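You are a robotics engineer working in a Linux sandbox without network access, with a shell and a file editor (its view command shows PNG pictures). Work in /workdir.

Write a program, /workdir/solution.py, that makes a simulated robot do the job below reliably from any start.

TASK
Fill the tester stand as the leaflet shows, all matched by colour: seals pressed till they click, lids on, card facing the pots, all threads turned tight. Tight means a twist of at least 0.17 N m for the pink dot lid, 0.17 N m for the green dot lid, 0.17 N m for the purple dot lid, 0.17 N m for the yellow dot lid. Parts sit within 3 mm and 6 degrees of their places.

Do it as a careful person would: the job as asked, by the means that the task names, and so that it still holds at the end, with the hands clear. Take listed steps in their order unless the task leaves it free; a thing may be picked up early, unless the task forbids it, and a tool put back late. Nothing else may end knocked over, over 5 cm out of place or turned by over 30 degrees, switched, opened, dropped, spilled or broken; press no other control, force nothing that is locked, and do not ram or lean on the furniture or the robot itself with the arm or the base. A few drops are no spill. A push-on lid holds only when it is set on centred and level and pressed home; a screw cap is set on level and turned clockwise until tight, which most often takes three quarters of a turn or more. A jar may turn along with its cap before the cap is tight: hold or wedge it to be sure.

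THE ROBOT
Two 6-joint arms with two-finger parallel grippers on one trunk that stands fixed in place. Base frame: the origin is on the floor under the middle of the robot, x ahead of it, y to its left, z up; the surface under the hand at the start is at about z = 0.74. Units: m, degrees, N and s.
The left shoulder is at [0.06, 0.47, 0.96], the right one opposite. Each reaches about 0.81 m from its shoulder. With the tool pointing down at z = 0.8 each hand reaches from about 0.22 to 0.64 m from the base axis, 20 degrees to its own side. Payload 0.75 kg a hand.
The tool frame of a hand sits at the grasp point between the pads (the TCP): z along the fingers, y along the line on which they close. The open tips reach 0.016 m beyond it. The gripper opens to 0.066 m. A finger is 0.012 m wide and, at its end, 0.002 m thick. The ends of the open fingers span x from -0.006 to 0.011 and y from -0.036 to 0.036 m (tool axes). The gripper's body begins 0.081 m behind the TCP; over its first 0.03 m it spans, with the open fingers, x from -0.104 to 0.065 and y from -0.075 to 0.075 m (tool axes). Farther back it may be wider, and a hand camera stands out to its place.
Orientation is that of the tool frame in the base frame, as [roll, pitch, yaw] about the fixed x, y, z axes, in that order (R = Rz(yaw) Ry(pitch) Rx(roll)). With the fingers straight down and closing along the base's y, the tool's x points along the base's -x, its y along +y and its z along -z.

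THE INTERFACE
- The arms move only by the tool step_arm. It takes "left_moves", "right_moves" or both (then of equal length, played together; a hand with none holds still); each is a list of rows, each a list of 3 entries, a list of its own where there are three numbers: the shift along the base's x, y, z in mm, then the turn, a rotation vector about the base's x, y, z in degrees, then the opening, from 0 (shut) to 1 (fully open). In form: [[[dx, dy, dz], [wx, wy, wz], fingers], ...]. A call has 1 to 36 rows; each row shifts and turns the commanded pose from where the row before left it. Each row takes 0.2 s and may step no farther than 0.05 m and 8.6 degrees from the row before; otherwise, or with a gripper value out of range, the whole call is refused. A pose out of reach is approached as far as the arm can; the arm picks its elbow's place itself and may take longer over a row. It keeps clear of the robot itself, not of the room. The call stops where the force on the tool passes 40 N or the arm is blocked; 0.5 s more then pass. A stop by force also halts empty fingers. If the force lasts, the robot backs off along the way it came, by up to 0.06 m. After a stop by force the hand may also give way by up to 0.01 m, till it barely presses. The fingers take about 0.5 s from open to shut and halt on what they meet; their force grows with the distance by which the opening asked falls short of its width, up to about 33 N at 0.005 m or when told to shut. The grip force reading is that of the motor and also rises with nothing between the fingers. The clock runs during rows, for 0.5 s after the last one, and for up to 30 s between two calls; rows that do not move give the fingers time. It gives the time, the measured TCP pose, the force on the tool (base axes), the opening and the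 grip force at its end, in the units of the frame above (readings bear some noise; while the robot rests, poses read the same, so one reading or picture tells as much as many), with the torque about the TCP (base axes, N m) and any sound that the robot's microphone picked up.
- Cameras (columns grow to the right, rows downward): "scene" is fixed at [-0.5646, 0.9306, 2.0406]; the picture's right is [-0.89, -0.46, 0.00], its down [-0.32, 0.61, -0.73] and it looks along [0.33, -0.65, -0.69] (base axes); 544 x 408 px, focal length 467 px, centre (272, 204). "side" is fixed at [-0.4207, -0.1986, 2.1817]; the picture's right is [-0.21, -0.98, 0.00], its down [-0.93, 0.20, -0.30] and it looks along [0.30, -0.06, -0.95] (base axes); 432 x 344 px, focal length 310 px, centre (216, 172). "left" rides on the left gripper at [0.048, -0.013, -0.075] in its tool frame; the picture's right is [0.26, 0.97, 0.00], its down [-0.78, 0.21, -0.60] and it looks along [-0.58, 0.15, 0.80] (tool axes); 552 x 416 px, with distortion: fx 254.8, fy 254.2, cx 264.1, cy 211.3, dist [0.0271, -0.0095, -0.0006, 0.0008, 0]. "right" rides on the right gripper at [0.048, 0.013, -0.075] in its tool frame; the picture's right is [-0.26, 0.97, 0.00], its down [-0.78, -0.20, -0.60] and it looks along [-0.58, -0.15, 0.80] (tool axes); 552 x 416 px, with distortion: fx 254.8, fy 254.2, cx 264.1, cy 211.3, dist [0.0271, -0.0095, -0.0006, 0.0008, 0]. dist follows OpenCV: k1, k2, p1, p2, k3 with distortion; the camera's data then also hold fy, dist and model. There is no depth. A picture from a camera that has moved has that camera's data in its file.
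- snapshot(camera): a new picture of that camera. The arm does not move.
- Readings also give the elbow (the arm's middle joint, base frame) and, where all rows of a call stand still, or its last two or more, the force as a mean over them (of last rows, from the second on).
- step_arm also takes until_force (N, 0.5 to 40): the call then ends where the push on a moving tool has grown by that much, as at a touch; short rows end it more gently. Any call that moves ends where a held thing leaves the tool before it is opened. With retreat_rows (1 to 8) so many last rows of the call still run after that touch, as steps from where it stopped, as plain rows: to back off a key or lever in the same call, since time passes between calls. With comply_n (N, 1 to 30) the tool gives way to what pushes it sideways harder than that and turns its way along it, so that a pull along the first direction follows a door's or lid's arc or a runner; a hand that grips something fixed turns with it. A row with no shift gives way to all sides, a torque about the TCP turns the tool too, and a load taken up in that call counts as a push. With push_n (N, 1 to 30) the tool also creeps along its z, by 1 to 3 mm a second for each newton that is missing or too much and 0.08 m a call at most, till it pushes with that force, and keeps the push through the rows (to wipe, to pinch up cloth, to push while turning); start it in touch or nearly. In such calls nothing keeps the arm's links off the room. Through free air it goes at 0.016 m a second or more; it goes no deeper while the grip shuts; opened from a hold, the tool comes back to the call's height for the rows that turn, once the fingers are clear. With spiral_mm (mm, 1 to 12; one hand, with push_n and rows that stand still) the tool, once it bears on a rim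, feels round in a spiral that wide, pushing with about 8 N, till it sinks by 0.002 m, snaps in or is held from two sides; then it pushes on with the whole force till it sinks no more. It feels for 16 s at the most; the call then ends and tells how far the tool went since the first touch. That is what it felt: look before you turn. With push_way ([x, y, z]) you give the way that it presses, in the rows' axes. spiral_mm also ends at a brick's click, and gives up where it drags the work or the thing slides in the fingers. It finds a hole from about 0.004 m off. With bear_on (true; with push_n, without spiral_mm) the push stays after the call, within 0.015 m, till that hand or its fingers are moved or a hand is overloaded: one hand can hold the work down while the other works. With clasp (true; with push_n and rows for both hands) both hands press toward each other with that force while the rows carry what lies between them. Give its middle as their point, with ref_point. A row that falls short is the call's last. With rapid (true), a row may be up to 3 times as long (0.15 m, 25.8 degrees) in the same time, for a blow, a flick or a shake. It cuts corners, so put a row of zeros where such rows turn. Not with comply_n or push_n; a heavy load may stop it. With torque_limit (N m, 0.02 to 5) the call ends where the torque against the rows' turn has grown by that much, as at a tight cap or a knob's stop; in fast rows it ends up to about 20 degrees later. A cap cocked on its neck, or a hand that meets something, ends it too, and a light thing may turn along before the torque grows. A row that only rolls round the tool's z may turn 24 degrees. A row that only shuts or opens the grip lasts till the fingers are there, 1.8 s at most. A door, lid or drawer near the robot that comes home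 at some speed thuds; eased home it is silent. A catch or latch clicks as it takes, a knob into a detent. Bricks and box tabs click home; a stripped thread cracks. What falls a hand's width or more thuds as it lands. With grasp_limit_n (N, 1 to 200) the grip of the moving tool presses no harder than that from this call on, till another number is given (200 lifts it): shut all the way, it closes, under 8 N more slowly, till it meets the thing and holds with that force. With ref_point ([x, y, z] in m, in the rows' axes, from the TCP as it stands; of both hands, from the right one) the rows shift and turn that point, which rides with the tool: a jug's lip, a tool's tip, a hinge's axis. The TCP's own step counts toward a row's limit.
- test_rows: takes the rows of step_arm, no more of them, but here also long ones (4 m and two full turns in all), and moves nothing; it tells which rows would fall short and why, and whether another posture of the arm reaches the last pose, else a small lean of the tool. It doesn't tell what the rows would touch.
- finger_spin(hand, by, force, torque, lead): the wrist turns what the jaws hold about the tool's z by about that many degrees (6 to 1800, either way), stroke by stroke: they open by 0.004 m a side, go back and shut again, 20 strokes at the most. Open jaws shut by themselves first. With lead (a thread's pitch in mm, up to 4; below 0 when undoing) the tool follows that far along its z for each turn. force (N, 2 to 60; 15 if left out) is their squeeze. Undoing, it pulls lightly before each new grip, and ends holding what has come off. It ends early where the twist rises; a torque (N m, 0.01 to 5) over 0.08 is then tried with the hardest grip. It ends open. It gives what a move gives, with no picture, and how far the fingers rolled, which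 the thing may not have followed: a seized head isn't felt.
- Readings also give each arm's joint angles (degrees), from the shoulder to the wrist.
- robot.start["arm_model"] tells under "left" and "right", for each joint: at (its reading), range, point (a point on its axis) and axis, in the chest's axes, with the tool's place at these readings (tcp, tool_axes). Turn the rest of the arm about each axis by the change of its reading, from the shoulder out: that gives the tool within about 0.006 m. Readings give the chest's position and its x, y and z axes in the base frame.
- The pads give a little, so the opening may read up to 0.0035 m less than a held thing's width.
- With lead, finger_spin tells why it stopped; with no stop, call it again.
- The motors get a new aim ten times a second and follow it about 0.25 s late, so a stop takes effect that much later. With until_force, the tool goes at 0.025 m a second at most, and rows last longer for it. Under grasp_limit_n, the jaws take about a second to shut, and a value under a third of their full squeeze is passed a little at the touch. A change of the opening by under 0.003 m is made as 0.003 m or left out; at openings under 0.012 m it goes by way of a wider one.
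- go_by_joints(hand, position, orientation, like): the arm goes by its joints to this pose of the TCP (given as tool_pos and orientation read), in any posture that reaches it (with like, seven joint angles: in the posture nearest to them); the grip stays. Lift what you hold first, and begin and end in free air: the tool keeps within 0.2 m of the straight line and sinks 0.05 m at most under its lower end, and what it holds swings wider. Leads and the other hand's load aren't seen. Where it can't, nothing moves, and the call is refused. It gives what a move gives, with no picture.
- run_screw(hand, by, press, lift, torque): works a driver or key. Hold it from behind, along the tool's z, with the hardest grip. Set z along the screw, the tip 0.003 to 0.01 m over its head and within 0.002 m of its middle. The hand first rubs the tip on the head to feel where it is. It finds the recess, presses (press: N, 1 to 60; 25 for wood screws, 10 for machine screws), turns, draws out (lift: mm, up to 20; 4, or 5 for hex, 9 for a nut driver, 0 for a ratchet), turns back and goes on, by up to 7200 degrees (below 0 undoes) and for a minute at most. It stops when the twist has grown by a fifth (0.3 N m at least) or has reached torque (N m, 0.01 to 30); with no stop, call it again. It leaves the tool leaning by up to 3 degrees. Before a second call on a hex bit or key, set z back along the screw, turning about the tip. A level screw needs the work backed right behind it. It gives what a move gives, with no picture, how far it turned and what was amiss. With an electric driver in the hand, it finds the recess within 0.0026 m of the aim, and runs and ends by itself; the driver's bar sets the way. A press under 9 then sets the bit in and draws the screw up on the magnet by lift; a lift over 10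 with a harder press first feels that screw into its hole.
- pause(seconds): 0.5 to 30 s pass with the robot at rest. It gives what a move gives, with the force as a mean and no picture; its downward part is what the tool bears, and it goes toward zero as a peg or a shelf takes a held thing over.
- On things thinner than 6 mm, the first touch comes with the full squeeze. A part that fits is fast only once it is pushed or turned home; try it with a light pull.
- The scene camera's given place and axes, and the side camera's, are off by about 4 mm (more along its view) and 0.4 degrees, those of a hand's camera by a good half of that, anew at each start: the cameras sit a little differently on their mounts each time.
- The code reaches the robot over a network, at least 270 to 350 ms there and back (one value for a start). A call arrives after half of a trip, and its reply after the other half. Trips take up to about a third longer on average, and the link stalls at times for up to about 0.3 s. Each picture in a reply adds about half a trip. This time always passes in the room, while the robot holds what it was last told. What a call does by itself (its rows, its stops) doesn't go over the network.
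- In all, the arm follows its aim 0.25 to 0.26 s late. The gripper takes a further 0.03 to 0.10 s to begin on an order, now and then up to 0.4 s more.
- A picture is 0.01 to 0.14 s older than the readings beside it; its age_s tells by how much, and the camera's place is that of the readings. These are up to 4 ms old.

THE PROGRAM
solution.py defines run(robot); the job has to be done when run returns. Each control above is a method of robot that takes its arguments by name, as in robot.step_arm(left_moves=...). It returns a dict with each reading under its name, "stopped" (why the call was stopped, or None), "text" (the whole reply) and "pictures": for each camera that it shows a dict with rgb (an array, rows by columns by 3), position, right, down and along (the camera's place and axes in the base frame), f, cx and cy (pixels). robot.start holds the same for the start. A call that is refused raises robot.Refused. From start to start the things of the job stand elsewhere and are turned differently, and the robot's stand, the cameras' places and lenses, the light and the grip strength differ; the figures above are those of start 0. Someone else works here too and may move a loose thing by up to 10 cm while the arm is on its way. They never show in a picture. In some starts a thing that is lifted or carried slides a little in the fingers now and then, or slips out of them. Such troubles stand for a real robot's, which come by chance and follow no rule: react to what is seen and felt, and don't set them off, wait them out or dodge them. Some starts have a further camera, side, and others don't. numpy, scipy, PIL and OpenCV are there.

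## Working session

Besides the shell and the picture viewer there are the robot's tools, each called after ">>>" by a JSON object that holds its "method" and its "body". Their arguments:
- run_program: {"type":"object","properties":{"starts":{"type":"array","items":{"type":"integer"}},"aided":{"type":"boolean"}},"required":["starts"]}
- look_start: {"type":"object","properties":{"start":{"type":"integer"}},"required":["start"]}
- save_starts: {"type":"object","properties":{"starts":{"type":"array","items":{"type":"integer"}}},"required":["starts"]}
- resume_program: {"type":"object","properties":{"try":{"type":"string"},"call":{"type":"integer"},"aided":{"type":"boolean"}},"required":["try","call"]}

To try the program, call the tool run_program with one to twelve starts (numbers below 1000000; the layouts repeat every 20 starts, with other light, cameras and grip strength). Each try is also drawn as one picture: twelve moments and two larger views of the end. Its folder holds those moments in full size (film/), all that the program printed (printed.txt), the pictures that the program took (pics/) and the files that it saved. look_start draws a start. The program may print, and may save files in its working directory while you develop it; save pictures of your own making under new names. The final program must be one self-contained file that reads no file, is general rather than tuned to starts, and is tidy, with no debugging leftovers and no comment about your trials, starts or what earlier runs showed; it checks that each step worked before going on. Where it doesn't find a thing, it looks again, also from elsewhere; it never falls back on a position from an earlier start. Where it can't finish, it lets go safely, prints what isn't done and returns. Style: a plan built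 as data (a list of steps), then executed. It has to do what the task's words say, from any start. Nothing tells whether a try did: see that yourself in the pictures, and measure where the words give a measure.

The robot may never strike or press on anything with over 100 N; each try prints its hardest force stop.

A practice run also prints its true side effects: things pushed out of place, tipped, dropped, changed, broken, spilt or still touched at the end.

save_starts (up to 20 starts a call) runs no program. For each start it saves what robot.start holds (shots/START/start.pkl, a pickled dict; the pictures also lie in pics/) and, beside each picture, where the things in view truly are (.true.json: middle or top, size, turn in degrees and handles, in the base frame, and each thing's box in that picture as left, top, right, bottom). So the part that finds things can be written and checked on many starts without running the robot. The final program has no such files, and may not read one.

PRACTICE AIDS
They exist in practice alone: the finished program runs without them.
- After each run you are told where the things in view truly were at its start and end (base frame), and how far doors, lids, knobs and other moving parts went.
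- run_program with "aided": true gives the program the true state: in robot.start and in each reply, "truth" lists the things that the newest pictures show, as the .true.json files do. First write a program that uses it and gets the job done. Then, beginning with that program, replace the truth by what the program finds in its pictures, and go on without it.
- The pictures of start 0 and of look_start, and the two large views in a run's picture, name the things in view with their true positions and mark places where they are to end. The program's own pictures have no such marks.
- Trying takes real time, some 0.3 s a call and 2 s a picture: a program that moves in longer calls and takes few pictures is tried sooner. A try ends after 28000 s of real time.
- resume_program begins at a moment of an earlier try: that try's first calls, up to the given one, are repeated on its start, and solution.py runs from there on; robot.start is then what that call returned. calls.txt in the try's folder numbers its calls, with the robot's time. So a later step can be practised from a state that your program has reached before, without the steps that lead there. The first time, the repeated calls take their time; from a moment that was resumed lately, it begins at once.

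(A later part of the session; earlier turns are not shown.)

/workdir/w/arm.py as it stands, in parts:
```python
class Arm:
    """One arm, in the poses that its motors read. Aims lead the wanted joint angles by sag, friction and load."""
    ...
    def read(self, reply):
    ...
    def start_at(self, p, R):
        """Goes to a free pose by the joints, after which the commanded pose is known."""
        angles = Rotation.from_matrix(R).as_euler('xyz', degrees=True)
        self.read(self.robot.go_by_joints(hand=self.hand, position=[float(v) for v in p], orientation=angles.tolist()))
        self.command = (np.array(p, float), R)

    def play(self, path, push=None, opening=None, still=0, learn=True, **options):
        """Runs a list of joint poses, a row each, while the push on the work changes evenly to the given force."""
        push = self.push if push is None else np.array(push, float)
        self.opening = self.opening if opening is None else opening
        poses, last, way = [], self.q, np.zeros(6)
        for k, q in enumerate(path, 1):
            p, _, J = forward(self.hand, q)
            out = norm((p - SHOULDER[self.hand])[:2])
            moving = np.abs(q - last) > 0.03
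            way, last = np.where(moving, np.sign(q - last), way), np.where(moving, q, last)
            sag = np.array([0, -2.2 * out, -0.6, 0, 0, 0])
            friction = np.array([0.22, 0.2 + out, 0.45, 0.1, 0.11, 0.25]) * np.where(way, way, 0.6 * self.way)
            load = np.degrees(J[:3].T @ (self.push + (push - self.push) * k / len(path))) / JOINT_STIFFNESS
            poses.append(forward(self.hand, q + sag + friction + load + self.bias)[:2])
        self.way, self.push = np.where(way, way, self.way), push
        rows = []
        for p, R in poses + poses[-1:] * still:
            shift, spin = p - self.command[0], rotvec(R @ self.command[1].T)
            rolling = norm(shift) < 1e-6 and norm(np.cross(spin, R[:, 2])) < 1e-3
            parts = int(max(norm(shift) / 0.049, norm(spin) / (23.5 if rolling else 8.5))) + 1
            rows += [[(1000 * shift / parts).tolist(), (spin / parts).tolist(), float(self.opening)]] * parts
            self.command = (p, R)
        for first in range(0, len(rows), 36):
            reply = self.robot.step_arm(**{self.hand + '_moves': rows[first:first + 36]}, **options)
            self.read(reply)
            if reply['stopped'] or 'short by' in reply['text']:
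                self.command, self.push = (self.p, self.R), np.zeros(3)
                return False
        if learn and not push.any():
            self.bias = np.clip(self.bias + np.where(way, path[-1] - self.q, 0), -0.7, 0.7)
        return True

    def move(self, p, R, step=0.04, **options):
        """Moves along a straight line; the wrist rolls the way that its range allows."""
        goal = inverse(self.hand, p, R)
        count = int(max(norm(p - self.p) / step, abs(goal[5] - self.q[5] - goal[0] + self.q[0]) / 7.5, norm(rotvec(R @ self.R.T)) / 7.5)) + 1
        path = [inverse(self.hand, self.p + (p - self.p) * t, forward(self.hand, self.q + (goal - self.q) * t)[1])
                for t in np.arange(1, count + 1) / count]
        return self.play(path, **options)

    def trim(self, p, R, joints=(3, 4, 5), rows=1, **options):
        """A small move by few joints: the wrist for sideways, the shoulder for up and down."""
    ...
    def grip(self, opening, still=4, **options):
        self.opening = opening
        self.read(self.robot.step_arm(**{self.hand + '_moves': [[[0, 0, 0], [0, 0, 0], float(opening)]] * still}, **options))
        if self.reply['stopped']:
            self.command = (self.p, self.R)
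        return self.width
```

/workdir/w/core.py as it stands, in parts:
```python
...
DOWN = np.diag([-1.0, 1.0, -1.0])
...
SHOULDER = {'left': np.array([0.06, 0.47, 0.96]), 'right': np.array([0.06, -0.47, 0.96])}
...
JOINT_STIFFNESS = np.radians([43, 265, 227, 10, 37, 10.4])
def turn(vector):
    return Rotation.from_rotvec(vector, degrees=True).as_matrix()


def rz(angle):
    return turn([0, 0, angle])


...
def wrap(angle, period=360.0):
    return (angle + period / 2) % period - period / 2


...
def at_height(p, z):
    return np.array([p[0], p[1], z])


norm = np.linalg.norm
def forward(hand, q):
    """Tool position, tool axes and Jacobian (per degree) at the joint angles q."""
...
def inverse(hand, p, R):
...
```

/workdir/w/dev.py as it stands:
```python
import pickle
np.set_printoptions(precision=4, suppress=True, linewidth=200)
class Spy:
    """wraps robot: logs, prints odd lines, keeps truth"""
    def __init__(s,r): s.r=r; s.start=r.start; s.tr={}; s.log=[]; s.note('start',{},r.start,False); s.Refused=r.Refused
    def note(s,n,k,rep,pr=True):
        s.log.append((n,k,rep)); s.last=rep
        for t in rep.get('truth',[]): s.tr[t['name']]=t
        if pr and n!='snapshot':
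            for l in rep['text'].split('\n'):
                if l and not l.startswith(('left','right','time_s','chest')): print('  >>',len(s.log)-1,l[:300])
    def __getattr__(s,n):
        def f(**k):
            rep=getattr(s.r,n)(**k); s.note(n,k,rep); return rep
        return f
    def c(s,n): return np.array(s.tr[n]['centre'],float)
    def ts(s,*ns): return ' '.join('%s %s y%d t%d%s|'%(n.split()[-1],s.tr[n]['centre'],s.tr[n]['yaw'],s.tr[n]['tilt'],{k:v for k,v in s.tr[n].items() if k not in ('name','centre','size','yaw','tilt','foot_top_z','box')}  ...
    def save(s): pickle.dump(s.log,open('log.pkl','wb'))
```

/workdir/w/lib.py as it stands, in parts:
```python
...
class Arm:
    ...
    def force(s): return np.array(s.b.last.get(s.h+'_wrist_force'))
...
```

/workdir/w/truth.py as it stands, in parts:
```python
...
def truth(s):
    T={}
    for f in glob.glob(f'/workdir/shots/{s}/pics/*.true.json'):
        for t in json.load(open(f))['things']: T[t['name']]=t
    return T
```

>>> {"method": "resume_program", "body": {"try": "012_start10", "call": 113, "aided": true}}

```text
start 10: the program ran to its end; ended at 202 s after 24 calls; force stops 0; side effects: none; picture: runs/013_start10/film.png
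truly, at the start (base frame, m): tester stand middle [0.427, 0.032, 0.754], turned -169.0 degrees; pink pot middle [0.384, 0.362, 0.765], turned -88.0 degrees; green pot middle [0.3, 0.359, 0.765], turned -88.0 degrees; purple pot middle [0.394, 0.289, 0.765], turned 165.0 degrees; yellow pot middle [0.303, 0.275, 0.765], turned -88.0 degrees; header card middle [0.459, 0.322, 0.794], turned -88.0 degrees; pink seal middle [0.485, -0.188, 0.752], turned 90.0 degrees; pink dot lid middle [0.347, -0.272, 0.756], turned 90.0 degrees; green seal middle [0.278, -0.188, 0.752], turned 90.0 degrees; green dot lid middle [0.485, -0.272, 0.756], turned 90.0 degrees; purple seal middle [0.416, -0.188, 0.752], turned 90.0 degrees; purple dot lid middle [0.278, -0.272, 0.756], turned 90.0 degrees; yellow seal middle [0.347, -0.188, 0.752], turned 90.0 degrees; yellow dot lid middle [0.416, -0.272, 0.756], turned 90.0 degrees; lid tray middle [0.382, -0.23, 0.745], turned -90.0 degrees; pot tray middle [0.369, 0.319, 0.75], turned -88.0 degrees
truly, at the end (base frame, m): tester stand middle [0.427, 0.032, 0.754], turned -169.0 degrees; pink pot middle [0.384, 0.362, 0.765], turned -88.0 degrees; green pot middle [0.3, 0.359, 0.765], turned -88.0 degrees; purple pot middle [0.394, 0.289, 0.765], turned 165.0 degrees; yellow pot middle [0.316, 0.019, 0.773], turned 168.0 degrees; header card middle [0.459, 0.322, 0.794], turned -88.0 degrees; pink seal middle [0.486, -0.188, 0.752], turned 90.0 degrees; pink dot lid middle [0.348, -0.272, 0.756], turned 90.0 degrees; green seal middle [0.279, -0.188, 0.752], turned 90.0 degrees; green dot lid middle [0.486, -0.272, 0.756], turned 90.0 degrees; purple seal middle [0.417, -0.188, 0.752], turned 90.0 degrees; purple dot lid middle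 [0.279, -0.272, 0.756], turned 90.0 degrees; yellow seal middle [0.316, 0.019, 0.796], turned 110.0 degrees; yellow dot lid middle [0.316, 0.019, 0.796], turned 73.0 degrees; pot tray middle [0.369, 0.319, 0.75], turned -88.0 degrees; lid tray middle [0.382, -0.23, 0.745], turned -90.0 degrees
317, 0.02, 0.799] y-9 t0| pot [0.317, 0.02, 0.773] y173 t0|
5 tcp [0.3188 0.0196 0.805 ] q6 -141 F [-2. -3.  0.] 0.06 w 0.0484 lid [0.317, 0.02, 0.799] y-9 t1| pot [0.317, 0.02, 0.773] y173 t1|
6 tcp [0.3193 0.0193 0.8043] q6 -142 F [-1. -5. 14.] -0.07 w 0.0484 lid [0.317, 0.02, 0.798] y-9 t0| pot [0.317, 0.02, 0.773] y174 t0|
7 tcp [0.3193 0.0188 0.8042] q6 -122 F [ 0. -0. 14.] 0.13 w 0.0484 lid [0.317, 0.02, 0.798] y-28 t0| pot [0.317, 0.02, 0.773] y173 t0|
8 tcp [0.3191 0.0186 0.8039] q6 -102 F [ 0.  1. 14.] 0.05 w 0.0484 lid [0.317, 0.02, 0.798] y-49 t0| pot [0.317, 0.02, 0.773] y173 t0|
9 tcp [0.3189 0.0187 0.8035] q6 -82 F [-1. -3. 14.] 0.1 w 0.0484 lid [0.317, 0.02, 0.798] y-68 t0| pot [0.317, 0.02, 0.773] y172 t0|
10 tcp [0.3188 0.0187 0.8033] q6 -62 F [ 2.  2. 15.] 0.08 w 0.0484 lid [0.317, 0.02, 0.798] y-88 t0| pot [0.317, 0.02, 0.773] y172 t0|
11 tcp [0.3187 0.0187 0.803 ] q6 -42 F [ 1.  1. 13.] 0.12 w 0.0484 lid [0.317, 0.02, 0.798] y-108 t0| pot [0.317, 0.02, 0.773] y172 t0|
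12 tcp [0.3189 0.0187 0.8026] q6 -22 F [ 2.  1. 13.] 0.11 w 0.0484 lid [0.317, 0.02, 0.797] y-128 t0| pot [0.317, 0.02, 0.773] y171 t0|
13 tcp [0.3188 0.0187 0.8023] q6 -2 F [-1. -4. 14.] 0.08 w 0.0484 lid [0.317, 0.02, 0.797] y-147 t0| pot [0.317, 0.02, 0.773] y171 t0|
14 tcp [0.3186 0.0187 0.8019] q6 18 F [ 2.  3. 15.] 0.11 w 0.0484 lid [0.317, 0.02, 0.797] y-167 t0| pot [0.317, 0.02, 0.773] y170 t0|
15 tcp [0.3184 0.0185 0.8018] q6 37 F [-1. -3. 13.] 0.11 w 0.0484 lid [0.317, 0.019, 0.797] y173 t1| pot [0.317, 0.02, 0.773] y170 t1|
16 tcp [0.3182 0.0186 0.8013] q6 57 F [ 1.  1. 14.] 0.07 w 0.0484 lid [0.317, 0.019, 0.797] y153 t0| pot [0.317, 0.019, 0.773] y170 t0|
17 tcp [0.318  0.0185 0.8009] q6 77 F [ 2.  2. 14.] 0.14 w 0.0484 lid [0.316, 0.019, 0.797] y133 t0| pot [0.316, 0.019, 0.773] y169 t0|
18 tcp [0.3176 0.0183 0.8005] q6 97 F [-1. -3. 13.] 0.09 w 0.0484 lid [0.316, 0.019, 0.796] y113 t0| pot [0.316, 0.019, 0.773] y169 t0|
19 tcp [0.3177 0.0184 0.8001] q6 117 F [ 3.  3. 13.] 0.07 w 0.0484 lid [0.316, 0.019, 0.796] y93 t0| pot [0.316, 0.019, 0.773] y168 t0|
20 tcp [0.3178 0.0185 0.7998] q6 137 F [ 1.  1. 12.] 0.11 w 0.0484 lid [0.316, 0.019, 0.796] y73 t0| pot [0.316, 0.019, 0.773] y168 t0|
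22 tcp [0.3171 0.0188 0.7998] q6 137 F [0. 0. 0.] 0.0 w 0.066 lid [0.316, 0.019, 0.796] y73 t0| pot [0.316, 0.019, 0.773] y168 t0|
{'name': 'yellow dot lid', 'centre': [0.316, 0.019, 0.796], 'size': [0.051, 0.049, 0.024], 'yaw': 73.0, 'tilt': 0, 'foot_top_z': [0.784, 0.809]}
```

```bash
cd /workdir; cat $(ls -d runs/* | tail -1)/printed.txt | cut -c1-220 | head -12
```

```text
3 tcp [0.3196 0.0202 0.807 ] q6 159 F [2. 3. 0.] 0.04 w 0.066 lid [0.317, 0.02, 0.799] y-9 t0| pot [0.317, 0.02, 0.773] y173 t0|
4 tcp [0.3189 0.0197 0.8047] q6 -141 F [-2. -3. -0.] -0.04 w 0.066 lid [0.317, 0.02, 0.799] y-9 t0| pot [0.317, 0.02, 0.773] y173 t0|
5 tcp [0.3188 0.0196 0.805 ] q6 -141 F [-2. -3.  0.] 0.06 w 0.0484 lid [0.317, 0.02, 0.799] y-9 t1| pot [0.317, 0.02, 0.773] y173 t1|
6 tcp [0.3193 0.0193 0.8043] q6 -142 F [-1. -5. 14.] -0.07 w 0.0484 lid [0.317, 0.02, 0.798] y-9 t0| pot [0.317, 0.02, 0.773] y174 t0|
7 tcp [0.3193 0.0188 0.8042] q6 -122 F [ 0. -0. 14.] 0.13 w 0.0484 lid [0.317, 0.02, 0.798] y-28 t0| pot [0.317, 0.02, 0.773] y173 t0|
8 tcp [0.3191 0.0186 0.8039] q6 -102 F [ 0.  1. 14.] 0.05 w 0.0484 lid [0.317, 0.02, 0.798] y-49 t0| pot [0.317, 0.02, 0.773] y173 t0|
9 tcp [0.3189 0.0187 0.8035] q6 -82 F [-1. -3. 14.] 0.1 w 0.0484 lid [0.317, 0.02, 0.798] y-68 t0| pot [0.317, 0.02, 0.773] y172 t0|
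10 tcp [0.3188 0.0187 0.8033] q6 -62 F [ 2.  2. 15.] 0.08 w 0.0484 lid [0.317, 0.02, 0.798] y-88 t0| pot [0.317, 0.02, 0.773] y172 t0|
11 tcp [0.3187 0.0187 0.803 ] q6 -42 F [ 1.  1. 13.] 0.12 w 0.0484 lid [0.317, 0.02, 0.798] y-108 t0| pot [0.317, 0.02, 0.773] y172 t0|
12 tcp [0.3189 0.0187 0.8026] q6 -22 F [ 2.  1. 13.] 0.11 w 0.0484 lid [0.317, 0.02, 0.797] y-128 t0| pot [0.317, 0.02, 0.773] y171 t0|
13 tcp [0.3188 0.0187 0.8023] q6 -2 F [-1. -4. 14.] 0.08 w 0.0484 lid [0.317, 0.02, 0.797] y-147 t0| pot [0.317, 0.02, 0.773] y171 t0|
14 tcp [0.3186 0.0187 0.8019] q6 18 F [ 2.  3. 15.] 0.11 w 0.0484 lid [0.317, 0.02, 0.797] y-167 t0| pot [0.317, 0.02, 0.773] y170 t0|
```

```bash
cd /workdir/w; cat > e8.py <<'E'
def run(robot):
    b=Spy(robot); a=Arm(b,'right')
    Ep=np.array([-.0005,.0034,0]); ER=turn([1.6,-.4,-5.6])
    def st(*n): print(len(b.log)-1,'tcp',a.p+Ep,'q6 %.0f'%a.q[5],'F',a.force.round(0),a.torque[2],'w',a.width,b.ts(*n).replace(' ',''))
    N=('yellow dot lid','yellow pot'); b.snapshot(camera='right')
    R=ER.T@rz(195)@DOWN; c=b.c('yellow pot')+[.002,0,0]-Ep
    a.start_at(at_height(c,.87),a.R); a.move(at_height(c,.84),R); a.move(at_height(c,.807),R,.01); a.trim(at_height(c,.807),R); a.grip(0)
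    a.play([a.q]*2,push=[0,0,-10],still=1); st(*N)
    F=10
    for i in range(20):
        y=b.tr['yellow pot']['yaw']
        ok=a.play([a.q+[0,0,0,0,0,7.5*k] for k in (1,2)],push=[0,0,-F],still=2); st(*N)
        if abs(wrap(b.tr['yellow pot']['yaw']-y))>7: F+=8; print('F',F)
        if F>45 or not ok or a.torque[2]>.8: break
    a.play([a.q]*2,push=[0,0,0],learn=False); a.grip(1); st(*N)
    a.move(a.p+[0,0,.06],a.R); b.snapshot(camera='right'); print(b.tr['yellow dot lid']); b.save()
E
cat core.py arm.py dev.py e8.py > ../solution.py; tail -1 ../runs/013_start10/calls.txt
```

```text
137 201.5 s snapshot
```

>>> {"method": "resume_program", "body": {"try": "013_start10", "call": 136, "aided": true}}

```text
start 10: the program ran to its end; ended at 236 s after 20 calls; force stops 0; side effects: none; picture: runs/014_start10/film.png
truly, at the start (base frame, m): tester stand middle [0.427, 0.032, 0.754], turned -169.0 degrees; pink pot middle [0.384, 0.362, 0.765], turned -88.0 degrees; green pot middle [0.3, 0.359, 0.765], turned -88.0 degrees; purple pot middle [0.394, 0.289, 0.765], turned 165.0 degrees; yellow pot middle [0.303, 0.275, 0.765], turned -88.0 degrees; header card middle [0.459, 0.322, 0.794], turned -88.0 degrees; pink seal middle [0.485, -0.188, 0.752], turned 90.0 degrees; pink dot lid middle [0.347, -0.272, 0.756], turned 90.0 degrees; green seal middle [0.278, -0.188, 0.752], turned 90.0 degrees; green dot lid middle [0.485, -0.272, 0.756], turned 90.0 degrees; purple seal middle [0.416, -0.188, 0.752], turned 90.0 degrees; purple dot lid middle [0.278, -0.272, 0.756], turned 90.0 degrees; yellow seal middle [0.347, -0.188, 0.752], turned 90.0 degrees; yellow dot lid middle [0.416, -0.272, 0.756], turned 90.0 degrees; lid tray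 middle [0.382, -0.23, 0.745], turned -90.0 degrees; pot tray middle [0.369, 0.319, 0.75], turned -88.0 degrees
truly, at the end (base frame, m): tester stand middle [0.427, 0.032, 0.754], turned -169.0 degrees; pink pot middle [0.384, 0.362, 0.765], turned -88.0 degrees; green pot middle [0.3, 0.359, 0.765], turned -88.0 degrees; purple pot middle [0.394, 0.289, 0.765], turned 165.0 degrees; yellow pot middle [0.316, 0.019, 0.773], turned 100.0 degrees; header card middle [0.459, 0.322, 0.794], turned -88.0 degrees; pink seal middle [0.486, -0.188, 0.752], turned 90.0 degrees; green seal middle [0.279, -0.188, 0.752], turned 90.0 degrees; green dot lid middle [0.486, -0.272, 0.756], turned 90.0 degrees; purple dot lid middle [0.279, -0.272, 0.756], turned 90.0 degrees; yellow dot lid middle [0.316, 0.019, 0.796], turned -53.0 degrees; pot tray middle [0.369, 0.319, 0.75], turned -88.0 degrees; lid tray middle [0.382, -0.23, 0.745], turned -90.0 degrees; tester leaflet middle [0.731, -0.036, 0.873], turned -96.0 degrees
8 tcp [0.3192 0.0198 0.8098] q6 -138 F [ 3.  6. 12.] 0.06 w 0.0488 lid[0.317,0.02,0.796]y72t0|pot[0.317,0.02,0.773]y167t0|
9 tcp [0.3192 0.0199 0.8097] q6 -122 F [-1. -3. 10.] 0.09 w 0.0488 lid[0.317,0.02,0.796]y57t0|pot[0.317,0.02,0.773]y167t0|
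10 tcp [0.3191 0.0197 0.8096] q6 -107 F [-2. -4.  9.] 0.04 w 0.0488 lid[0.317,0.02,0.796]y42t0|pot[0.317,0.02,0.773]y166t0|
11 tcp [0.319  0.0196 0.8094] q6 -92 F [-3. -6.  9.] 0.07 w 0.0488 lid[0.317,0.02,0.796]y27t0|pot[0.317,0.02,0.773]y165t0|
12 tcp [0.3187 0.0195 0.8091] q6 -77 F [-2. -5. 10.] 0.13 w 0.0488 lid[0.316,0.02,0.796]y11t0|pot[0.316,0.02,0.773]y157t0|
F 18
13 tcp [0.3187 0.0192 0.8074] q6 -62 F [ 0. -1. 16.] 0.12 w 0.0488 lid[0.316,0.02,0.796]y-5t0|pot[0.316,0.02,0.773]y143t0|
F 26
14 tcp [0.318  0.0176 0.7993] q6 -46 F [ 1. -0. 19.] 0.1 w 0.0484 lid[0.316,0.019,0.796]y-24t0|pot[0.316,0.019,0.773]y128t0|
F 34
15 tcp [0.318  0.0159 0.7897] q6 -31 F [ 1. -0. 23.] 0.07 w 0.0474 lid[0.316,0.018,0.796]y-40t0|pot[0.316,0.018,0.773]y113t0|
F 42
16 tcp [0.3178 0.0168 0.7862] q6 -16 F [ 1.  1. 34.] 0.13 w 0.0474 lid[0.316,0.019,0.796]y-53t0|pot[0.316,0.019,0.773]y100t0|
F 50
18 tcp [0.3175 0.0165 0.7857] q6 -15 F [-0. -0. -0.] -0.03 w 0.066 lid[0.316,0.019,0.796]y-53t0|pot[0.316,0.019,0.773]y100t0|
{'name': 'yellow dot lid', 'centre': [0.316, 0.019, 0.796], 'size': [0.051, 0.049, 0.024], 'yaw': -53.0, 'tilt': 0, 'foot_top_z': [0.784, 0.808]}
```

```bash
cd /workdir/w; cat truth.py; cat > lay.py <<'E'
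from core import *
from truth import truth
ims=[]
for s in range(20):
    T=truth(s); im=np.full((300,360,3),255,np.uint8)
    P=lambda p:(int(180-p[1]*350),int(300-(p[0]-.05)*350))
    for h in SHOULDER: cv2.circle(im,P(SHOULDER[h]),int(.59*350),(200,200,255) if h=='left' else (200,255,200),1); cv2.circle(im,P(SHOULDER[h]),int(.69*350),(230,230,255) if h=='left' else (230,255,230),1)
    for n,t in T.items():
        c=np.array(t['centre']); R=rz(t['yaw']); sx,sy=np.array(t['size'][:2])/2
        if n in('tester stand','lid tray','pot tray','header card','tester leaflet'):
            cv2.polylines(im,[np.array([P(c+R@[a*sx,b*sy,0]) for a,b in((1,1),(1,-1),(-1,-1),(-1,1))])],True,(0,0,0),1)
        else: cv2.circle(im,P(c),7,(120,120,120),1)
    t=T['tester stand']; c=np.array(t['centre']); R=rz(t['yaw']); cv2.line(im,P(c+R@[-.15,.045,0]),P(c+R@[.15,.045,0]),(0,60,120),3)
    W=[c+R@[(k-1.5)*.074,-.0075,0] for k in range(4)]
    for w in W: cv2.circle(im,P(w),8,(255,0,0),1)
    cv2.putText(im,'%d yaw %d'%(s,t['yaw']),(3,290),0,.5,(0,0,0)); im[:,-1]=0; im[-1]=0; ims.append(im)
    print(s,c[:2],t['yaw'],'L',[round(norm((w-SHOULDER['left'])[:2]),2).item() for w in W],'R',[round(norm((w-SHOULDER['right'])[:2]),2).item() for w in W])
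cv2.imwrite('a.png',np.vstack([np.hstack(ims[i:i+5]) for i in range(0,20,5)]))
E
python lay.py
```

```text
import json, glob, pickle, numpy as np
def truth(s):
    T={}
    for f in glob.glob(f'/workdir/shots/{s}/pics/*.true.json'):
        for t in json.load(open(f))['things']: T[t['name']]=t
    return T
0 [0.49  0.049] -119.0 L [0.57, 0.59, 0.61, 0.63] R [0.78, 0.71, 0.64, 0.56]
1 [0.526 0.051] 74.0 L [0.69, 0.65, 0.62, 0.59] R [0.6, 0.67, 0.74, 0.8]
2 [ 0.453 -0.019] -17.0 L [0.54, 0.6, 0.66, 0.73] R [0.55, 0.58, 0.61, 0.65]
3 [0.5   0.052] -99.0 L [0.54, 0.58, 0.62, 0.67] R [0.78, 0.71, 0.65, 0.59]
4 [ 0.47  -0.002] -64.0 L [0.52, 0.59, 0.66, 0.73] R [0.67, 0.63, 0.6, 0.58]
5 [0.505 0.085] -159.0 L [0.64, 0.6, 0.57, 0.54] R [0.81, 0.75, 0.68, 0.62]
6 [0.446 0.054] -180.0 L [0.64, 0.59, 0.54, 0.49] R [0.73, 0.68, 0.64, 0.6]
7 [ 0.515 -0.027] 180.0 L [0.75, 0.69, 0.64, 0.6] R [0.72, 0.67, 0.61, 0.57]
8 [0.457 0.049] 102.0 L [0.68, 0.61, 0.55, 0.49] R [0.59, 0.64, 0.68, 0.74]
9 [ 0.54  -0.005] -89.0 L [0.6, 0.64, 0.7, 0.75] R [0.74, 0.69, 0.64, 0.59]
10 [0.427 0.032] -169.0 L [0.63, 0.58, 0.55, 0.52] R [0.71, 0.65, 0.6, 0.55]
11 [ 0.422 -0.087] -172.0 L [0.71, 0.67, 0.64, 0.62] R [0.62, 0.56, 0.5, 0.45]
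12 [ 0.557 -0.021] -90.0 L [0.62, 0.67, 0.72, 0.78] R [0.74, 0.69, 0.64, 0.59]
13 [0.495 0.037] 157.0 L [0.72, 0.65, 0.58, 0.51] R [0.72, 0.69, 0.67, 0.65]
14 [ 0.52  -0.049] -9.0 L [0.62, 0.67, 0.73, 0.79] R [0.55, 0.6, 0.64, 0.69]
15 [0.508 0.06 ] -175.0 L [0.68, 0.63, 0.58, 0.53] R [0.78, 0.73, 0.67, 0.63]
16 [0.47  0.044] -93.0 L [0.52, 0.56, 0.61, 0.67] R [0.75, 0.68, 0.62, 0.57]
17 [0.602 0.046] -89.0 L [0.62, 0.66, 0.71, 0.76] R [0.82, 0.77, 0.72, 0.67]
18 [ 0.453 -0.071] 176.0 L [0.74, 0.69, 0.64, 0.6] R [0.64, 0.59, 0.54, 0.5]
19 [0.515 0.033] -83.0 L [0.54, 0.6, 0.66, 0.72] R [0.75, 0.7, 0.65, 0.61]
```

View /workdir/w/a.png

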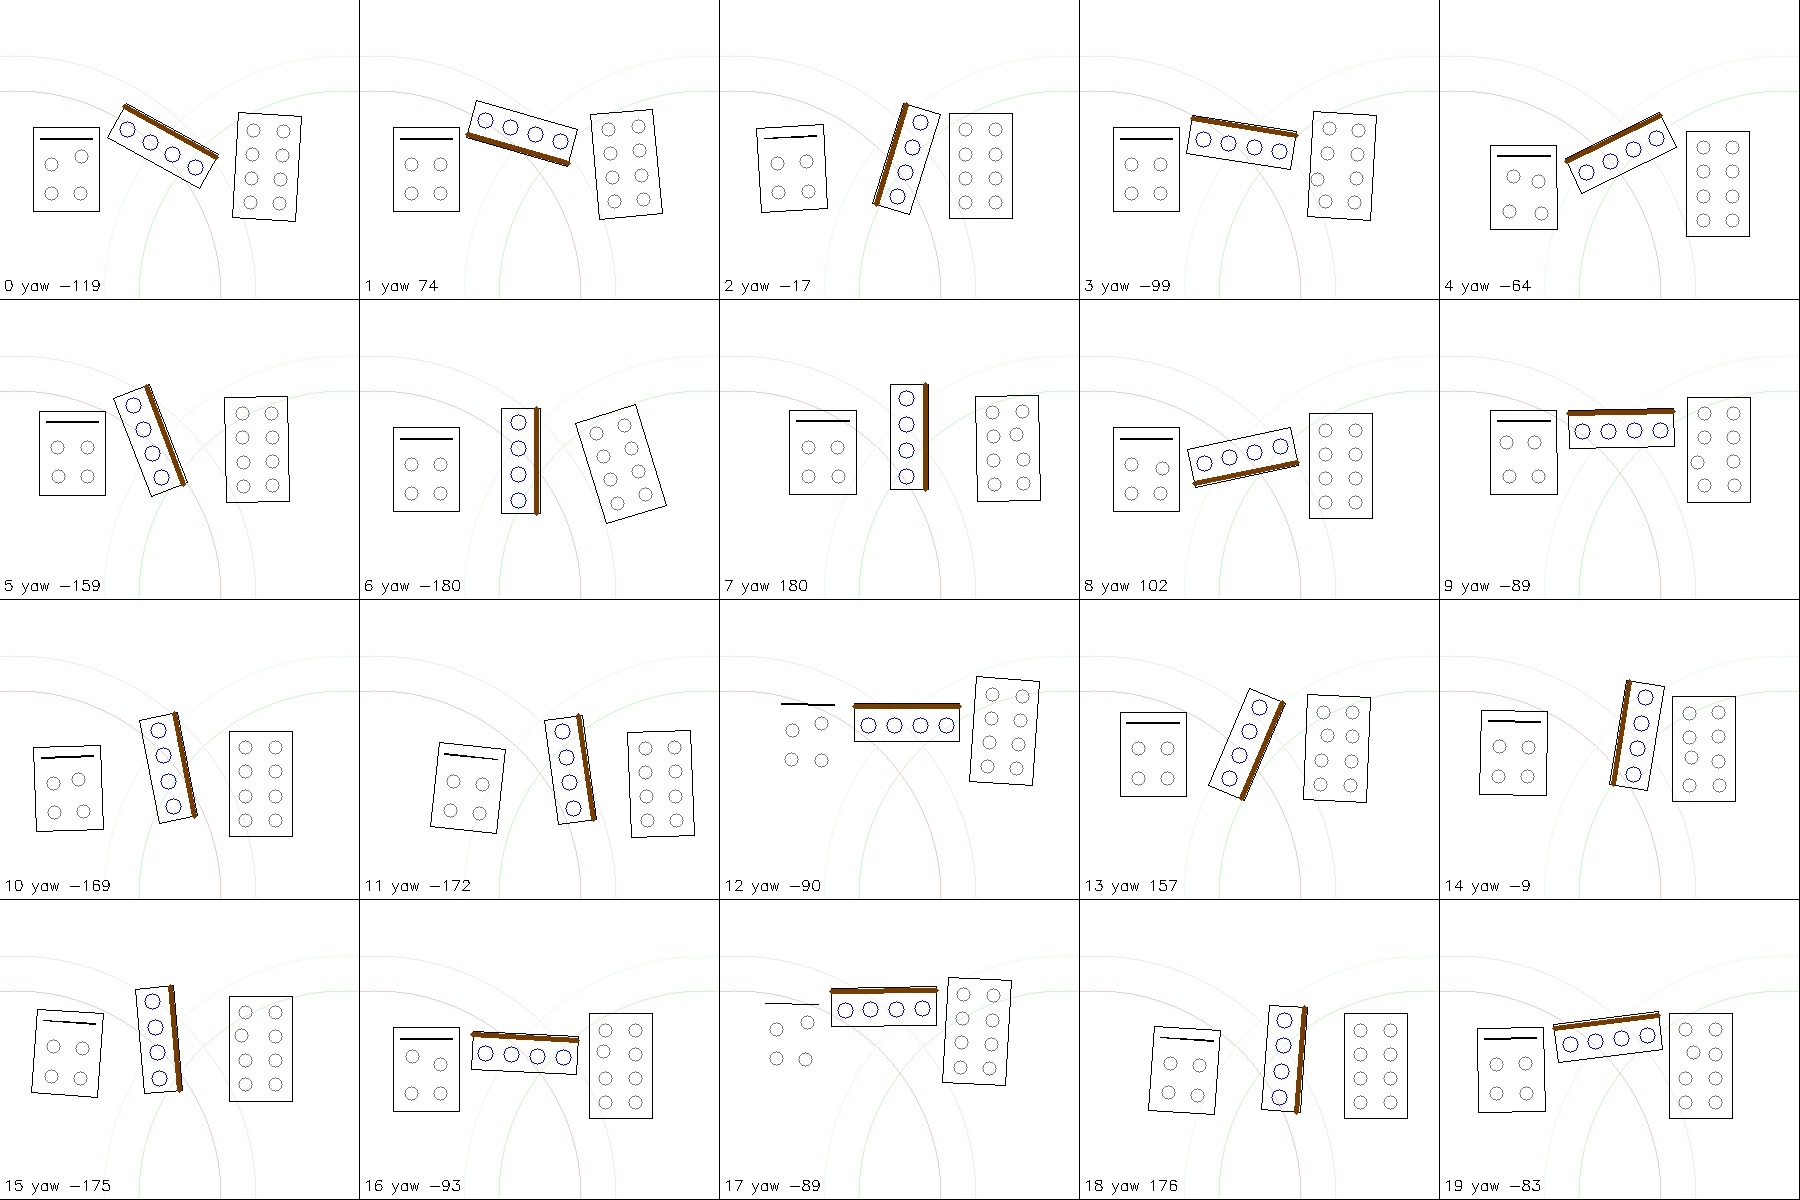

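```bash
cd /workdir/w; cat > e9.py <<'E'
def run(robot):
    b=Spy(robot); a=Arm(b,'right')
    Ep=np.array([-.0005,.0034,0]); ER=turn([1.6,-.4,-5.6])
    def st(t,*n): print(t,'z %.4f'%a.p[2],'q6 %.0f'%a.q[5],'F',a.force.round(0),a.torque[2],'w',a.width,'rel',wrap(b.tr['yellow dot lid']['yaw']-b.tr['yellow pot']['yaw']),b.tr['yellow pot']['yaw'])
    b.snapshot(camera='right')
    R=ER.T@rz(195)@DOWN; c=b.c('yellow pot')+[.002,0,0]-Ep
    a.start_at(at_height(c,.87),a.R); a.move(at_height(c,.84),R); a.move(at_height(c,.807),R,.01); a.trim(at_height(c,.807),R); a.grip(0)
    a.play([a.q+[0,0,0,0,0,10*k] for k in (1,2,3,4)],push=[0,0,-4]); st('pre')
    def test(F,lims):
        for lim in lims:
            a.play([a.q]*2,push=[0,0,-F],still=1)
            ok=a.play([a.q+[0,0,0,0,0,4*k] for k in range(1,7)],torque_limit=lim); st((F,lim,ok))
            if ok: break
    test(5,(.03,.06,.1,.15)); test(14,(.06,.1,.14,.18,.25))
    a.play([a.q]*2,push=[0,0,0],learn=False); a.grip(1); a.move(at_height(c,.835),R); a.grip(.5); a.move(at_height(c+R@[-.003,0,0],.826),R,.005); a.trim(at_height(c+R@[-.003,0,0],.822),R,(1,3,4,5),learn=False); st('top')
    test(25,(.1,.14,.18,.25)); test(40,(.14,.18,.22,.28,.35))
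    a.play([a.q]*2,push=[0,0,0],learn=False); a.move(at_height(c,.87),R); b.snapshot(camera='right')
    t=b.tr['tester stand']; g=b.c('tester stand')+rz(t['yaw'])@[.03,.045,0]-Ep; R=ER.T@rz(t['yaw']+180)@DOWN
    a.move(at_height(g,.87),R,opening=.7); a.move(at_height(g,.80),R); b.snapshot(camera='right'); a.move(at_height(g,.777),R,.008); print(a.grip(0),a.p,a.force); b.snapshot(camera='right')
    for k in range(3):
        a.move(a.p+[0,-.025,0],a.R,.008,learn=False,still=2); print(a.p,a.force,a.torque,b.ts('tester stand'))
    z=a.p[2]
    for k in range(2):
        a.move(at_height(a.p,z+.01*(k+1)),a.R,.008,learn=False,still=2); print(a.p,a.force,a.torque,b.ts('tester stand'))
    a.move(at_height(a.p,z),a.R,.008,learn=False,still=2)
    a.grip(.7); a.move(at_height(a.p,.9),a.R); b.snapshot(camera='right'); b.save()
E
cat core.py arm.py dev.py e9.py > ../solution.py
```

```text
(no output)
```

>>> {"method": "resume_program", "body": {"try": "013_start10", "call": 136, "aided": true}}

```text
start 10: the program ran to its end; ended at 296 s after 50 calls; force stops 0; side effects: none; picture: runs/015_start10/film.png
truly, at the start (base frame, m): tester stand middle [0.427, 0.032, 0.754], turned -169.0 degrees; pink pot middle [0.384, 0.362, 0.765], turned -88.0 degrees; green pot middle [0.3, 0.359, 0.765], turned -88.0 degrees; purple pot middle [0.394, 0.289, 0.765], turned 165.0 degrees; yellow pot middle [0.303, 0.275, 0.765], turned -88.0 degrees; header card middle [0.459, 0.322, 0.794], turned -88.0 degrees; pink seal middle [0.485, -0.188, 0.752], turned 90.0 degrees; pink dot lid middle [0.347, -0.272, 0.756], turned 90.0 degrees; green seal middle [0.278, -0.188, 0.752], turned 90.0 degrees; green dot lid middle [0.485, -0.272, 0.756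], turned 90.0 degrees; purple seal middle [0.416, -0.188, 0.752], turned 90.0 degrees; purple dot lid middle [0.278, -0.272, 0.756], turned 90.0 degrees; yellow seal middle [0.347, -0.188, 0.752], turned 90.0 degrees; yellow dot lid middle [0.416, -0.272, 0.756], turned 90.0 degrees; lid tray middle [0.382, -0.23, 0.745], turned -90.0 degrees; pot tray middle [0.369, 0.319, 0.75], turned -88.0 degrees
truly, at the end (base frame, m): tester stand middle [0.427, 0.031, 0.754], turned -169.0 degrees; pink pot middle [0.384, 0.362, 0.765], turned -88.0 degrees; green pot middle [0.3, 0.359, 0.765], turned -88.0 degrees; purple pot middle [0.394, 0.289, 0.765], turned 165.0 degrees; yellow pot middle [0.316, 0.018, 0.773], turned 107.0 degrees; header card middle [0.459, 0.322, 0.794], turned -88.0 degrees; pink seal middle [0.486, -0.188, 0.752], turned 90.0 degrees; pink dot lid middle [0.348, -0.272, 0.756], turned 90.0 degrees; green seal middle [0.279, -0.188, 0.752], turned 90.0 degrees; green dot lid middle [0.486, -0.272, 0.756], turned 90.0 degrees; purple seal middle [0.417, -0.188, 0.752], turned 90.0 degrees; purple dot lid middle [0.279, -0.272, 0.756], turned 90.0 degrees; yellow dot lid middle [0.316, 0.018, 0.796], turned -62.0 degrees; lid tray middle [0.382, -0.23, 0.745], turned -90.0 degrees; pot tray middle [0.369, 0.319, 0.75], turned -88.0 degrees; tester leaflet middle [0.731, -0.036, 0.873], turned -96.0 degrees
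pre z 0.8055 q6 -99 F [-0. -4.  4.] 0.07 w 0.0492 rel -119.0 153.0
(5, 0.03, True) z 0.8053 q6 -75 F [-1. -4.  6.] 0.1 w 0.0492 rel -142.0 152.0
  >> 12 stopped in row 3 (right hand): the torque grew by the amount asked; the commanded pose is now the measured one
(14, 0.06, False) z 0.8048 q6 -66 F [2. 5. 3.] -0.08 w 0.0492 rel -149.0 150.0
(14, 0.1, True) z 0.8050 q6 -43 F [4. 5. 5.] 0.12 w 0.0492 rel -148.0 126.0
top z 0.8292 q6 -139 F [ -6. -10.   0.] 0.03 w 0.033 rel -149.0 127.0
  >> 22 stopped in row 3 (right hand): the torque grew by the amount asked; the commanded pose is now the measured one
(25, 0.1, False) z 0.8251 q6 -137 F [3. 4. 2.] -0.1 w 0.0328 rel -149.0 128.0
(25, 0.14, True) z 0.8247 q6 -112 F [ 2.  2. 19.] 0.14 w 0.033 rel -150.0 122.0
  >> 26 stopped in row 3 (right hand): the torque grew by the amount asked; the commanded pose is now the measured one
(40, 0.14, False) z 0.8246 q6 -101 F [-0. -0.  3.] -0.05 w 0.033 rel -157.0 120.0
  >> 28 stopped in row 3 (right hand): the torque grew by the amount asked; the commanded pose is now the measured one
(40, 0.18, False) z 0.8245 q6 -97 F [-1.  1.  2.] -0.07 w 0.0328 rel -162.0 119.0
  >> 30 stopped in row 3 (right hand): the torque grew by the amount asked; the commanded pose is now the measured one
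(40, 0.22, False) z 0.8248 q6 -88 F [1. 2. 3.] -0.06 w 0.0328 rel -164.0 111.0
(40, 0.28, True) z 0.8252 q6 -63 F [ 7.  9. 30.] 0.4 w 0.0324 rel -170.0 107.0
0.0 [ 0.411  -0.0203  0.7885] [1.48 1.95 1.34]
[ 0.4155 -0.0425  0.8017] [ 7.83 10.16 -2.44] [-0.02  0.05 -0.08] stand [0.427, 0.031, 0.754] y-169 t0|
[ 0.4201 -0.0656  0.814 ] [ 7.07  9.14 -2.17] [-0.02  0.05 -0.04] stand [0.427, 0.031, 0.754] y-169 t0|
[ 0.4242 -0.0888  0.8272] [ 6.54  7.38 -1.65] [ 0.    0.03 -0.06] stand [0.427, 0.031, 0.754] y-169 t0|
[ 0.4288 -0.0871  0.8496] [-0.38 -0.11 -3.16] [ 0.06 -0.05 -0.08] stand [0.427, 0.031, 0.754] y-169 t0|
[ 0.4309 -0.0883  0.8569] [-6.81 -7.21 -0.06] [ 0.07 -0.03 -0.01] stand [0.427, 0.031, 0.754] y-169 t0|
```

```bash
cd /workdir; cat $(ls -d runs/* | tail -1)/printed.txt | cut -c1-200 | head -22
```

```text
pre z 0.8055 q6 -99 F [-0. -4.  4.] 0.07 w 0.0492 rel -119.0 153.0
(5, 0.03, True) z 0.8053 q6 -75 F [-1. -4.  6.] 0.1 w 0.0492 rel -142.0 152.0
  >> 12 stopped in row 3 (right hand): the torque grew by the amount asked; the commanded pose is now the measured one
(14, 0.06, False) z 0.8048 q6 -66 F [2. 5. 3.] -0.08 w 0.0492 rel -149.0 150.0
(14, 0.1, True) z 0.8050 q6 -43 F [4. 5. 5.] 0.12 w 0.0492 rel -148.0 126.0
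top z 0.8292 q6 -139 F [ -6. -10.   0.] 0.03 w 0.033 rel -149.0 127.0
  >> 22 stopped in row 3 (right hand): the torque grew by the amount asked; the commanded pose is now the measured one
(25, 0.1, False) z 0.8251 q6 -137 F [3. 4. 2.] -0.1 w 0.0328 rel -149.0 128.0
(25, 0.14, True) z 0.8247 q6 -112 F [ 2.  2. 19.] 0.14 w 0.033 rel -150.0 122.0
  >> 26 stopped in row 3 (right hand): the torque grew by the amount asked; the commanded pose is now the measured one
(40, 0.14, False) z 0.8246 q6 -101 F [-0. -0.  3.] -0.05 w 0.033 rel -157.0 120.0
  >> 28 stopped in row 3 (right hand): the torque grew by the amount asked; the commanded pose is now the measured one
(40, 0.18, False) z 0.8245 q6 -97 F [-1.  1.  2.] -0.07 w 0.0328 rel -162.0 119.0
  >> 30 stopped in row 3 (right hand): the torque grew by the amount asked; the commanded pose is now the measured one
(40, 0.22, False) z 0.8248 q6 -88 F [1. 2. 3.] -0.06 w 0.0328 rel -164.0 111.0
(40, 0.28, True) z 0.8252 q6 -63 F [ 7.  9. 30.] 0.4 w 0.0324 rel -170.0 107.0
0.0 [ 0.411  -0.0203  0.7885] [1.48 1.95 1.34]
[ 0.4155 -0.0425  0.8017] [ 7.83 10.16 -2.44] [-0.02  0.05 -0.08] stand [0.427, 0.031, 0.754] y-169 t0|
[ 0.4201 -0.0656  0.814 ] [ 7.07  9.14 -2.17] [-0.02  0.05 -0.04] stand [0.427, 0.031, 0.754] y-169 t0|
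[ 0.4242 -0.0888  0.8272] [ 6.54  7.38 -1.65] [ 0.    0.03 -0.06] stand [0.427, 0.031, 0.754] y-169 t0|
[ 0.4288 -0.0871  0.8496] [-0.38 -0.11 -3.16] [ 0.06 -0.05 -0.08] stand [0.427, 0.031, 0.754] y-169 t0|
[ 0.4309 -0.0883  0.8569] [-6.81 -7.21 -0.06] [ 0.07 -0.03 -0.01] stand [0.427, 0.031, 0.754] y-169 t0|
```

```bash
cd /workdir/w; python - <<'E'
s=open('arm.py').read()
s=s.replace("""            p, _, J = forward(self.hand, q)
            out = norm((p - SHOULDER[self.hand])[:2])
            moving""","""            moving""")
s=s.replace("""            sag = np.array([0, -2.2 * out, -0.6, 0, 0, 0])
            friction = np.array([0.22, 0.2 + out, 0.45, 0.1, 0.11, 0.25]) * np.where(way, way, 0.6 * self.way)
            load = np.degrees(J[:3].T @ (self.push + (push - self.push) * k / len(path))) / JOINT_STIFFNESS
            poses.append(forward(self.hand, q + sag + friction + load + self.bias)[:2])
""","""            poses.append(self.aim(q, np.where(way, way, 0.6 * self.way), self.push + (push - self.push) * k / len(path)))
""")
s=s.replace("""    def play(self""","""    def aim(self, q, way=0.0, push=(0, 0, 0)):
        p, _, J = forward(self.hand, q)
        out = norm((p - SHOULDER[self.hand])[:2])
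        sag = np.array([0, -2.2 * out, -0.6, 0, 0, 0])
        friction = np.array([0.22, 0.2 + out, 0.45, 0.1, 0.11, 0.25]) * way
        return forward(self.hand, q + sag + friction + np.degrees(J[:3].T @ push) / JOINT_STIFFNESS + self.bias)[:2]

    def play(self""")
s=s.replace("self.command, self.push = (self.p, self.R), np.zeros(3)","self.command, self.push = self.aim(self.q), np.zeros(3)").replace("self.command = (self.p, self.R)","self.command, self.push = self.aim(self.q), np.zeros(3)")
open('arm.py','w').write(s)
E
cat > e10.py <<'E'
def run(robot):
    b=Spy(robot); a=Arm(b,'right')
    Ep=np.array([-.0005,.0034,0]); ER=turn([1.6,-.4,-5.6])
    def st(t): print(t,'z %.4f'%a.p[2],'q6 %.0f'%a.q[5],'F',a.force.round(0),a.torque[2],'rel',wrap(b.tr['yellow dot lid']['yaw']-b.tr['yellow pot']['yaw']),b.tr['yellow pot']['yaw'],b.c('yellow pot')[:2])
    def decay():
        o=[]
        for t in (.5,1): a.read(b.pause(seconds=t)); o.append(a.torque[2].item())
        print('   decay',o)
    b.snapshot(camera='right')
    R=ER.T@rz(195)@DOWN; c=b.c('yellow pot')+[.002,0,0]-Ep
    a.start_at(at_height(c,.87),a.R); a.move(at_height(c,.84),R); a.move(at_height(c,.807),R,.01); a.trim(at_height(c,.807),R); a.grip(0)
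    a.play([a.q]*2,push=[0,0,-8]); a.play([a.q+[0,0,0,0,0,10*k] for k in (1,2,3,4)]); st('pre')
    for F,n in ((8,3),(13,2),(17,2)):
        a.play([a.q]*2,push=[0,0,-F])
        for i in range(n): a.play([a.q+[0,0,0,0,0,4*k] for k in (1,2,3)]); st(F)
        decay()
    c=b.c('yellow pot')+[.002,0,0]-Ep
    a.play([a.q]*2,push=[0,0,0],learn=False); a.grip(1); a.move(at_height(c,.835),R); a.grip(.55); a.move(at_height(c+R@[-.0035,0,0],.827),R,.005); a.trim(at_height(c+R@[-.0035,0,0],.823),R,(1,3,4,5),learn=False); st('top')
    for F,n in ((20,2),(28,3),(36,4)):
        a.play([a.q]*2,push=[0,0,-F])
        for i in range(n):
            m=a.p+a.R@[.0035,0,0]; a.play([inverse('right',m-rz(-4*k)@a.R@[.0035,0,0],rz(-4*k)@a.R) for k in (1,2,3)]); st(F)
        decay()
    a.play([a.q]*2,push=[0,0,0],learn=False); st('free'); a.move(at_height(c,.87),R); b.snapshot(camera='right')
    t=b.tr['tester stand']; g=b.c('tester stand')+rz(t['yaw'])@[.03,.045,0]-Ep; R=ER.T@rz(t['yaw']+180)@DOWN
    a.move(at_height(g,.87),R,opening=.7); a.move(at_height(g,.80),R); b.snapshot(camera='right'); a.move(at_height(g,.776),R,.008); print(a.grip(0),a.p,a.force); b.snapshot(camera='right')
    z=a.p[2]
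    for k in range(3):
        a.move(at_height(a.p+[0,-.025,0],z),a.R,.008,learn=False,still=2); print(a.p,a.force,a.torque,b.ts('tester stand'))
    for k in range(2):
        a.move(at_height(a.p,z+.006*(k+1)),a.R,.008,learn=False,still=2); print(a.p,a.force,a.torque,b.ts('tester stand'))
    a.move(at_height(a.p,z),a.R,.008,learn=False,still=2)
    a.grip(.7); a.move(at_height(a.p,.9),a.R); b.snapshot(camera='right'); b.save()
E
cat core.py arm.py dev.py e10.py > ../solution.py
```

```text
(no output)
```

>>> {"method": "resume_program", "body": {"try": "013_start10", "call": 136, "aided": true}}

```text
start 10: the program ran to its end; ended at 314 s after 67 calls; force stops 0; side effects: none; picture: runs/016_start10/film.png
truly, at the start (base frame, m): tester stand middle [0.427, 0.032, 0.754], turned -169.0 degrees; pink pot middle [0.384, 0.362, 0.765], turned -88.0 degrees; green pot middle [0.3, 0.359, 0.765], turned -88.0 degrees; purple pot middle [0.394, 0.289, 0.765], turned 165.0 degrees; yellow pot middle [0.303, 0.275, 0.765], turned -88.0 degrees; header card middle [0.459, 0.322, 0.794], turned -88.0 degrees; pink seal middle [0.485, -0.188, 0.752], turned 90.0 degrees; pink dot lid middle [0.347, -0.272, 0.756], turned 90.0 degrees; green seal middle [0.278, -0.188, 0.752], turned 90.0 degrees; green dot lid middle [0.485, -0.272, 0.756], turned 90.0 degrees; purple seal middle [0.416, -0.188, 0.752], turned 90.0 degrees; purple dot lid middle [0.278, -0.272, 0.756], turned 90.0 degrees; yellow seal middle [0.347, -0.188, 0.752], turned 90.0 degrees; yellow dot lid middle [0.416, -0.272, 0.756], turned 90.0 degrees; lid tray middle [0.382, -0.23, 0.745], turned -90.0 degrees; pot tray middle [0.369, 0.319, 0.75], turned -88.0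 degrees
truly, at the end (base frame, m): tester stand middle [0.414, -0.023, 0.754], turned -167.0 degrees; pink pot middle [0.384, 0.362, 0.765], turned -88.0 degrees; green pot middle [0.3, 0.359, 0.765], turned -88.0 degrees; purple pot middle [0.394, 0.289, 0.765], turned 165.0 degrees; yellow pot middle [0.304, -0.039, 0.773], turned 31.0 degrees; header card middle [0.459, 0.322, 0.794], turned -88.0 degrees; pink seal middle [0.486, -0.188, 0.752], turned 90.0 degrees; pink dot lid middle [0.348, -0.272, 0.756], turned 90.0 degrees; green seal middle [0.279, -0.188, 0.752], turned 90.0 degrees; green dot lid middle [0.486, -0.272, 0.756], turned 90.0 degrees; purple seal middle [0.417, -0.188, 0.752], turned 90.0 degrees; purple dot lid middle [0.279, -0.272, 0.756], turned 90.0 degrees; yellow dot lid middle [0.304, -0.039, 0.796], turned -132.0 degrees; lid tray middle [0.382, -0.23, 0.745], turned -90.0 degrees; pot tray middle [0.369, 0.319, 0.75], turned -88.0 degrees; tester leaflet middle [0.731, -0.036, 0.873], turned -96.0 degrees
pre z 0.8044 q6 -99 F [1. 1. 7.] 0.1 rel -134.0 167.0 [0.316 0.019]
8 z 0.8041 q6 -87 F [1. 0. 8.] 0.11 rel -144.0 165.0 [0.316 0.019]
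8 z 0.8040 q6 -76 F [0. 1. 7.] 0.11 rel -146.0 156.0 [0.316 0.019]
8 z 0.8040 q6 -64 F [-2. -5.  8.] 0.17 rel -148.0 146.0 [0.316 0.019]
   decay [0.12, 0.07]
13 z 0.8033 q6 -53 F [-2. -4. 14.] 0.14 rel -149.0 135.0 [0.316 0.019]
13 z 0.8032 q6 -41 F [ 3.  5. 15.] 0.19 rel -148.0 123.0 [0.316 0.02 ]
   decay [0.03, 0.07]
17 z 0.8019 q6 -30 F [ 3.  2. 17.] 0.22 rel -151.0 112.0 [0.316 0.02 ]
17 z 0.8018 q6 -18 F [ 2.  3. 20.] 0.23 rel -151.0 101.0 [0.316 0.02 ]
   decay [0.07, 0.06]
top z 0.8243 q6 -138 F [-3. -7.  4.] 0.03 rel -151.0 101.0 [0.316 0.02 ]
20 z 0.8243 q6 -127 F [-0. -2. 21.] 0.26 rel -153.0 91.0 [0.316 0.02 ]
20 z 0.8245 q6 -115 F [-2. -4. 21.] 0.24 rel -155.0 82.0 [0.316 0.02 ]
   decay [0.1, 0.06]
28 z 0.8241 q6 -104 F [-5. -8. 25.] 0.31 rel -157.0 72.0 [0.316 0.02 ]
28 z 0.8244 q6 -92 F [-4. -6. 27.] 0.28 rel -159.0 63.0 [0.316 0.02 ]
28 z 0.8243 q6 -81 F [-4. -8. 27.] 0.29 rel -160.0 54.0 [0.316 0.02 ]
   decay [0.11, 0.07]
36 z 0.8242 q6 -70 F [-5. -7. 32.] 0.3 rel -161.0 52.0 [0.316 0.02 ]
36 z 0.8241 q6 -59 F [ -6. -10.  32.] 0.3 rel -163.0 44.0 [0.316 0.02 ]
36 z 0.8242 q6 -48 F [-4. -9. 31.] 0.3 rel -163.0 40.0 [0.316 0.02 ]
36 z 0.8242 q6 -37 F [-4. -8. 31.] 0.3 rel -163.0 30.0 [0.316 0.02 ]
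   decay [0.1, 0.01]
free z 0.8247 q6 -36 F [-4. -7.  1.] 0.0 rel -163.0 29.0 [0.316 0.02 ]
0.0166 [ 0.4057 -0.0216  0.7762] [-5.42 -7.72  5.51]
[ 0.4018 -0.0404  0.7764] [ 6.88 11.21 -2.62] [-0.15 -0.12  0.03] stand [0.423, 0.015, 0.754] y-168 t0|
[ 0.3981 -0.0585  0.7764] [ 5.89 10.45 -2.49] [-0.19  0.07 -0.08] stand [0.418, -0.003, 0.754] y-168 t0|
[ 0.3946 -0.0763  0.7763] [ 5.46 10.15 -1.86] [-0.16  0.05 -0.07] stand [0.415, -0.02, 0.754] y-167 t0|
[ 0.3942 -0.0781  0.7771] [-0.12  0.12 -5.88] [-0.06 -0.08  0.  ] stand [0.414, -0.022, 0.754] y-167 t0|
[ 0.3932 -0.0792  0.7801] [ 3.98  5.52 -8.29] [-0.18 -0.05 -0.05] stand [0.413, -0.023, 0.757] y-167 t1|
```

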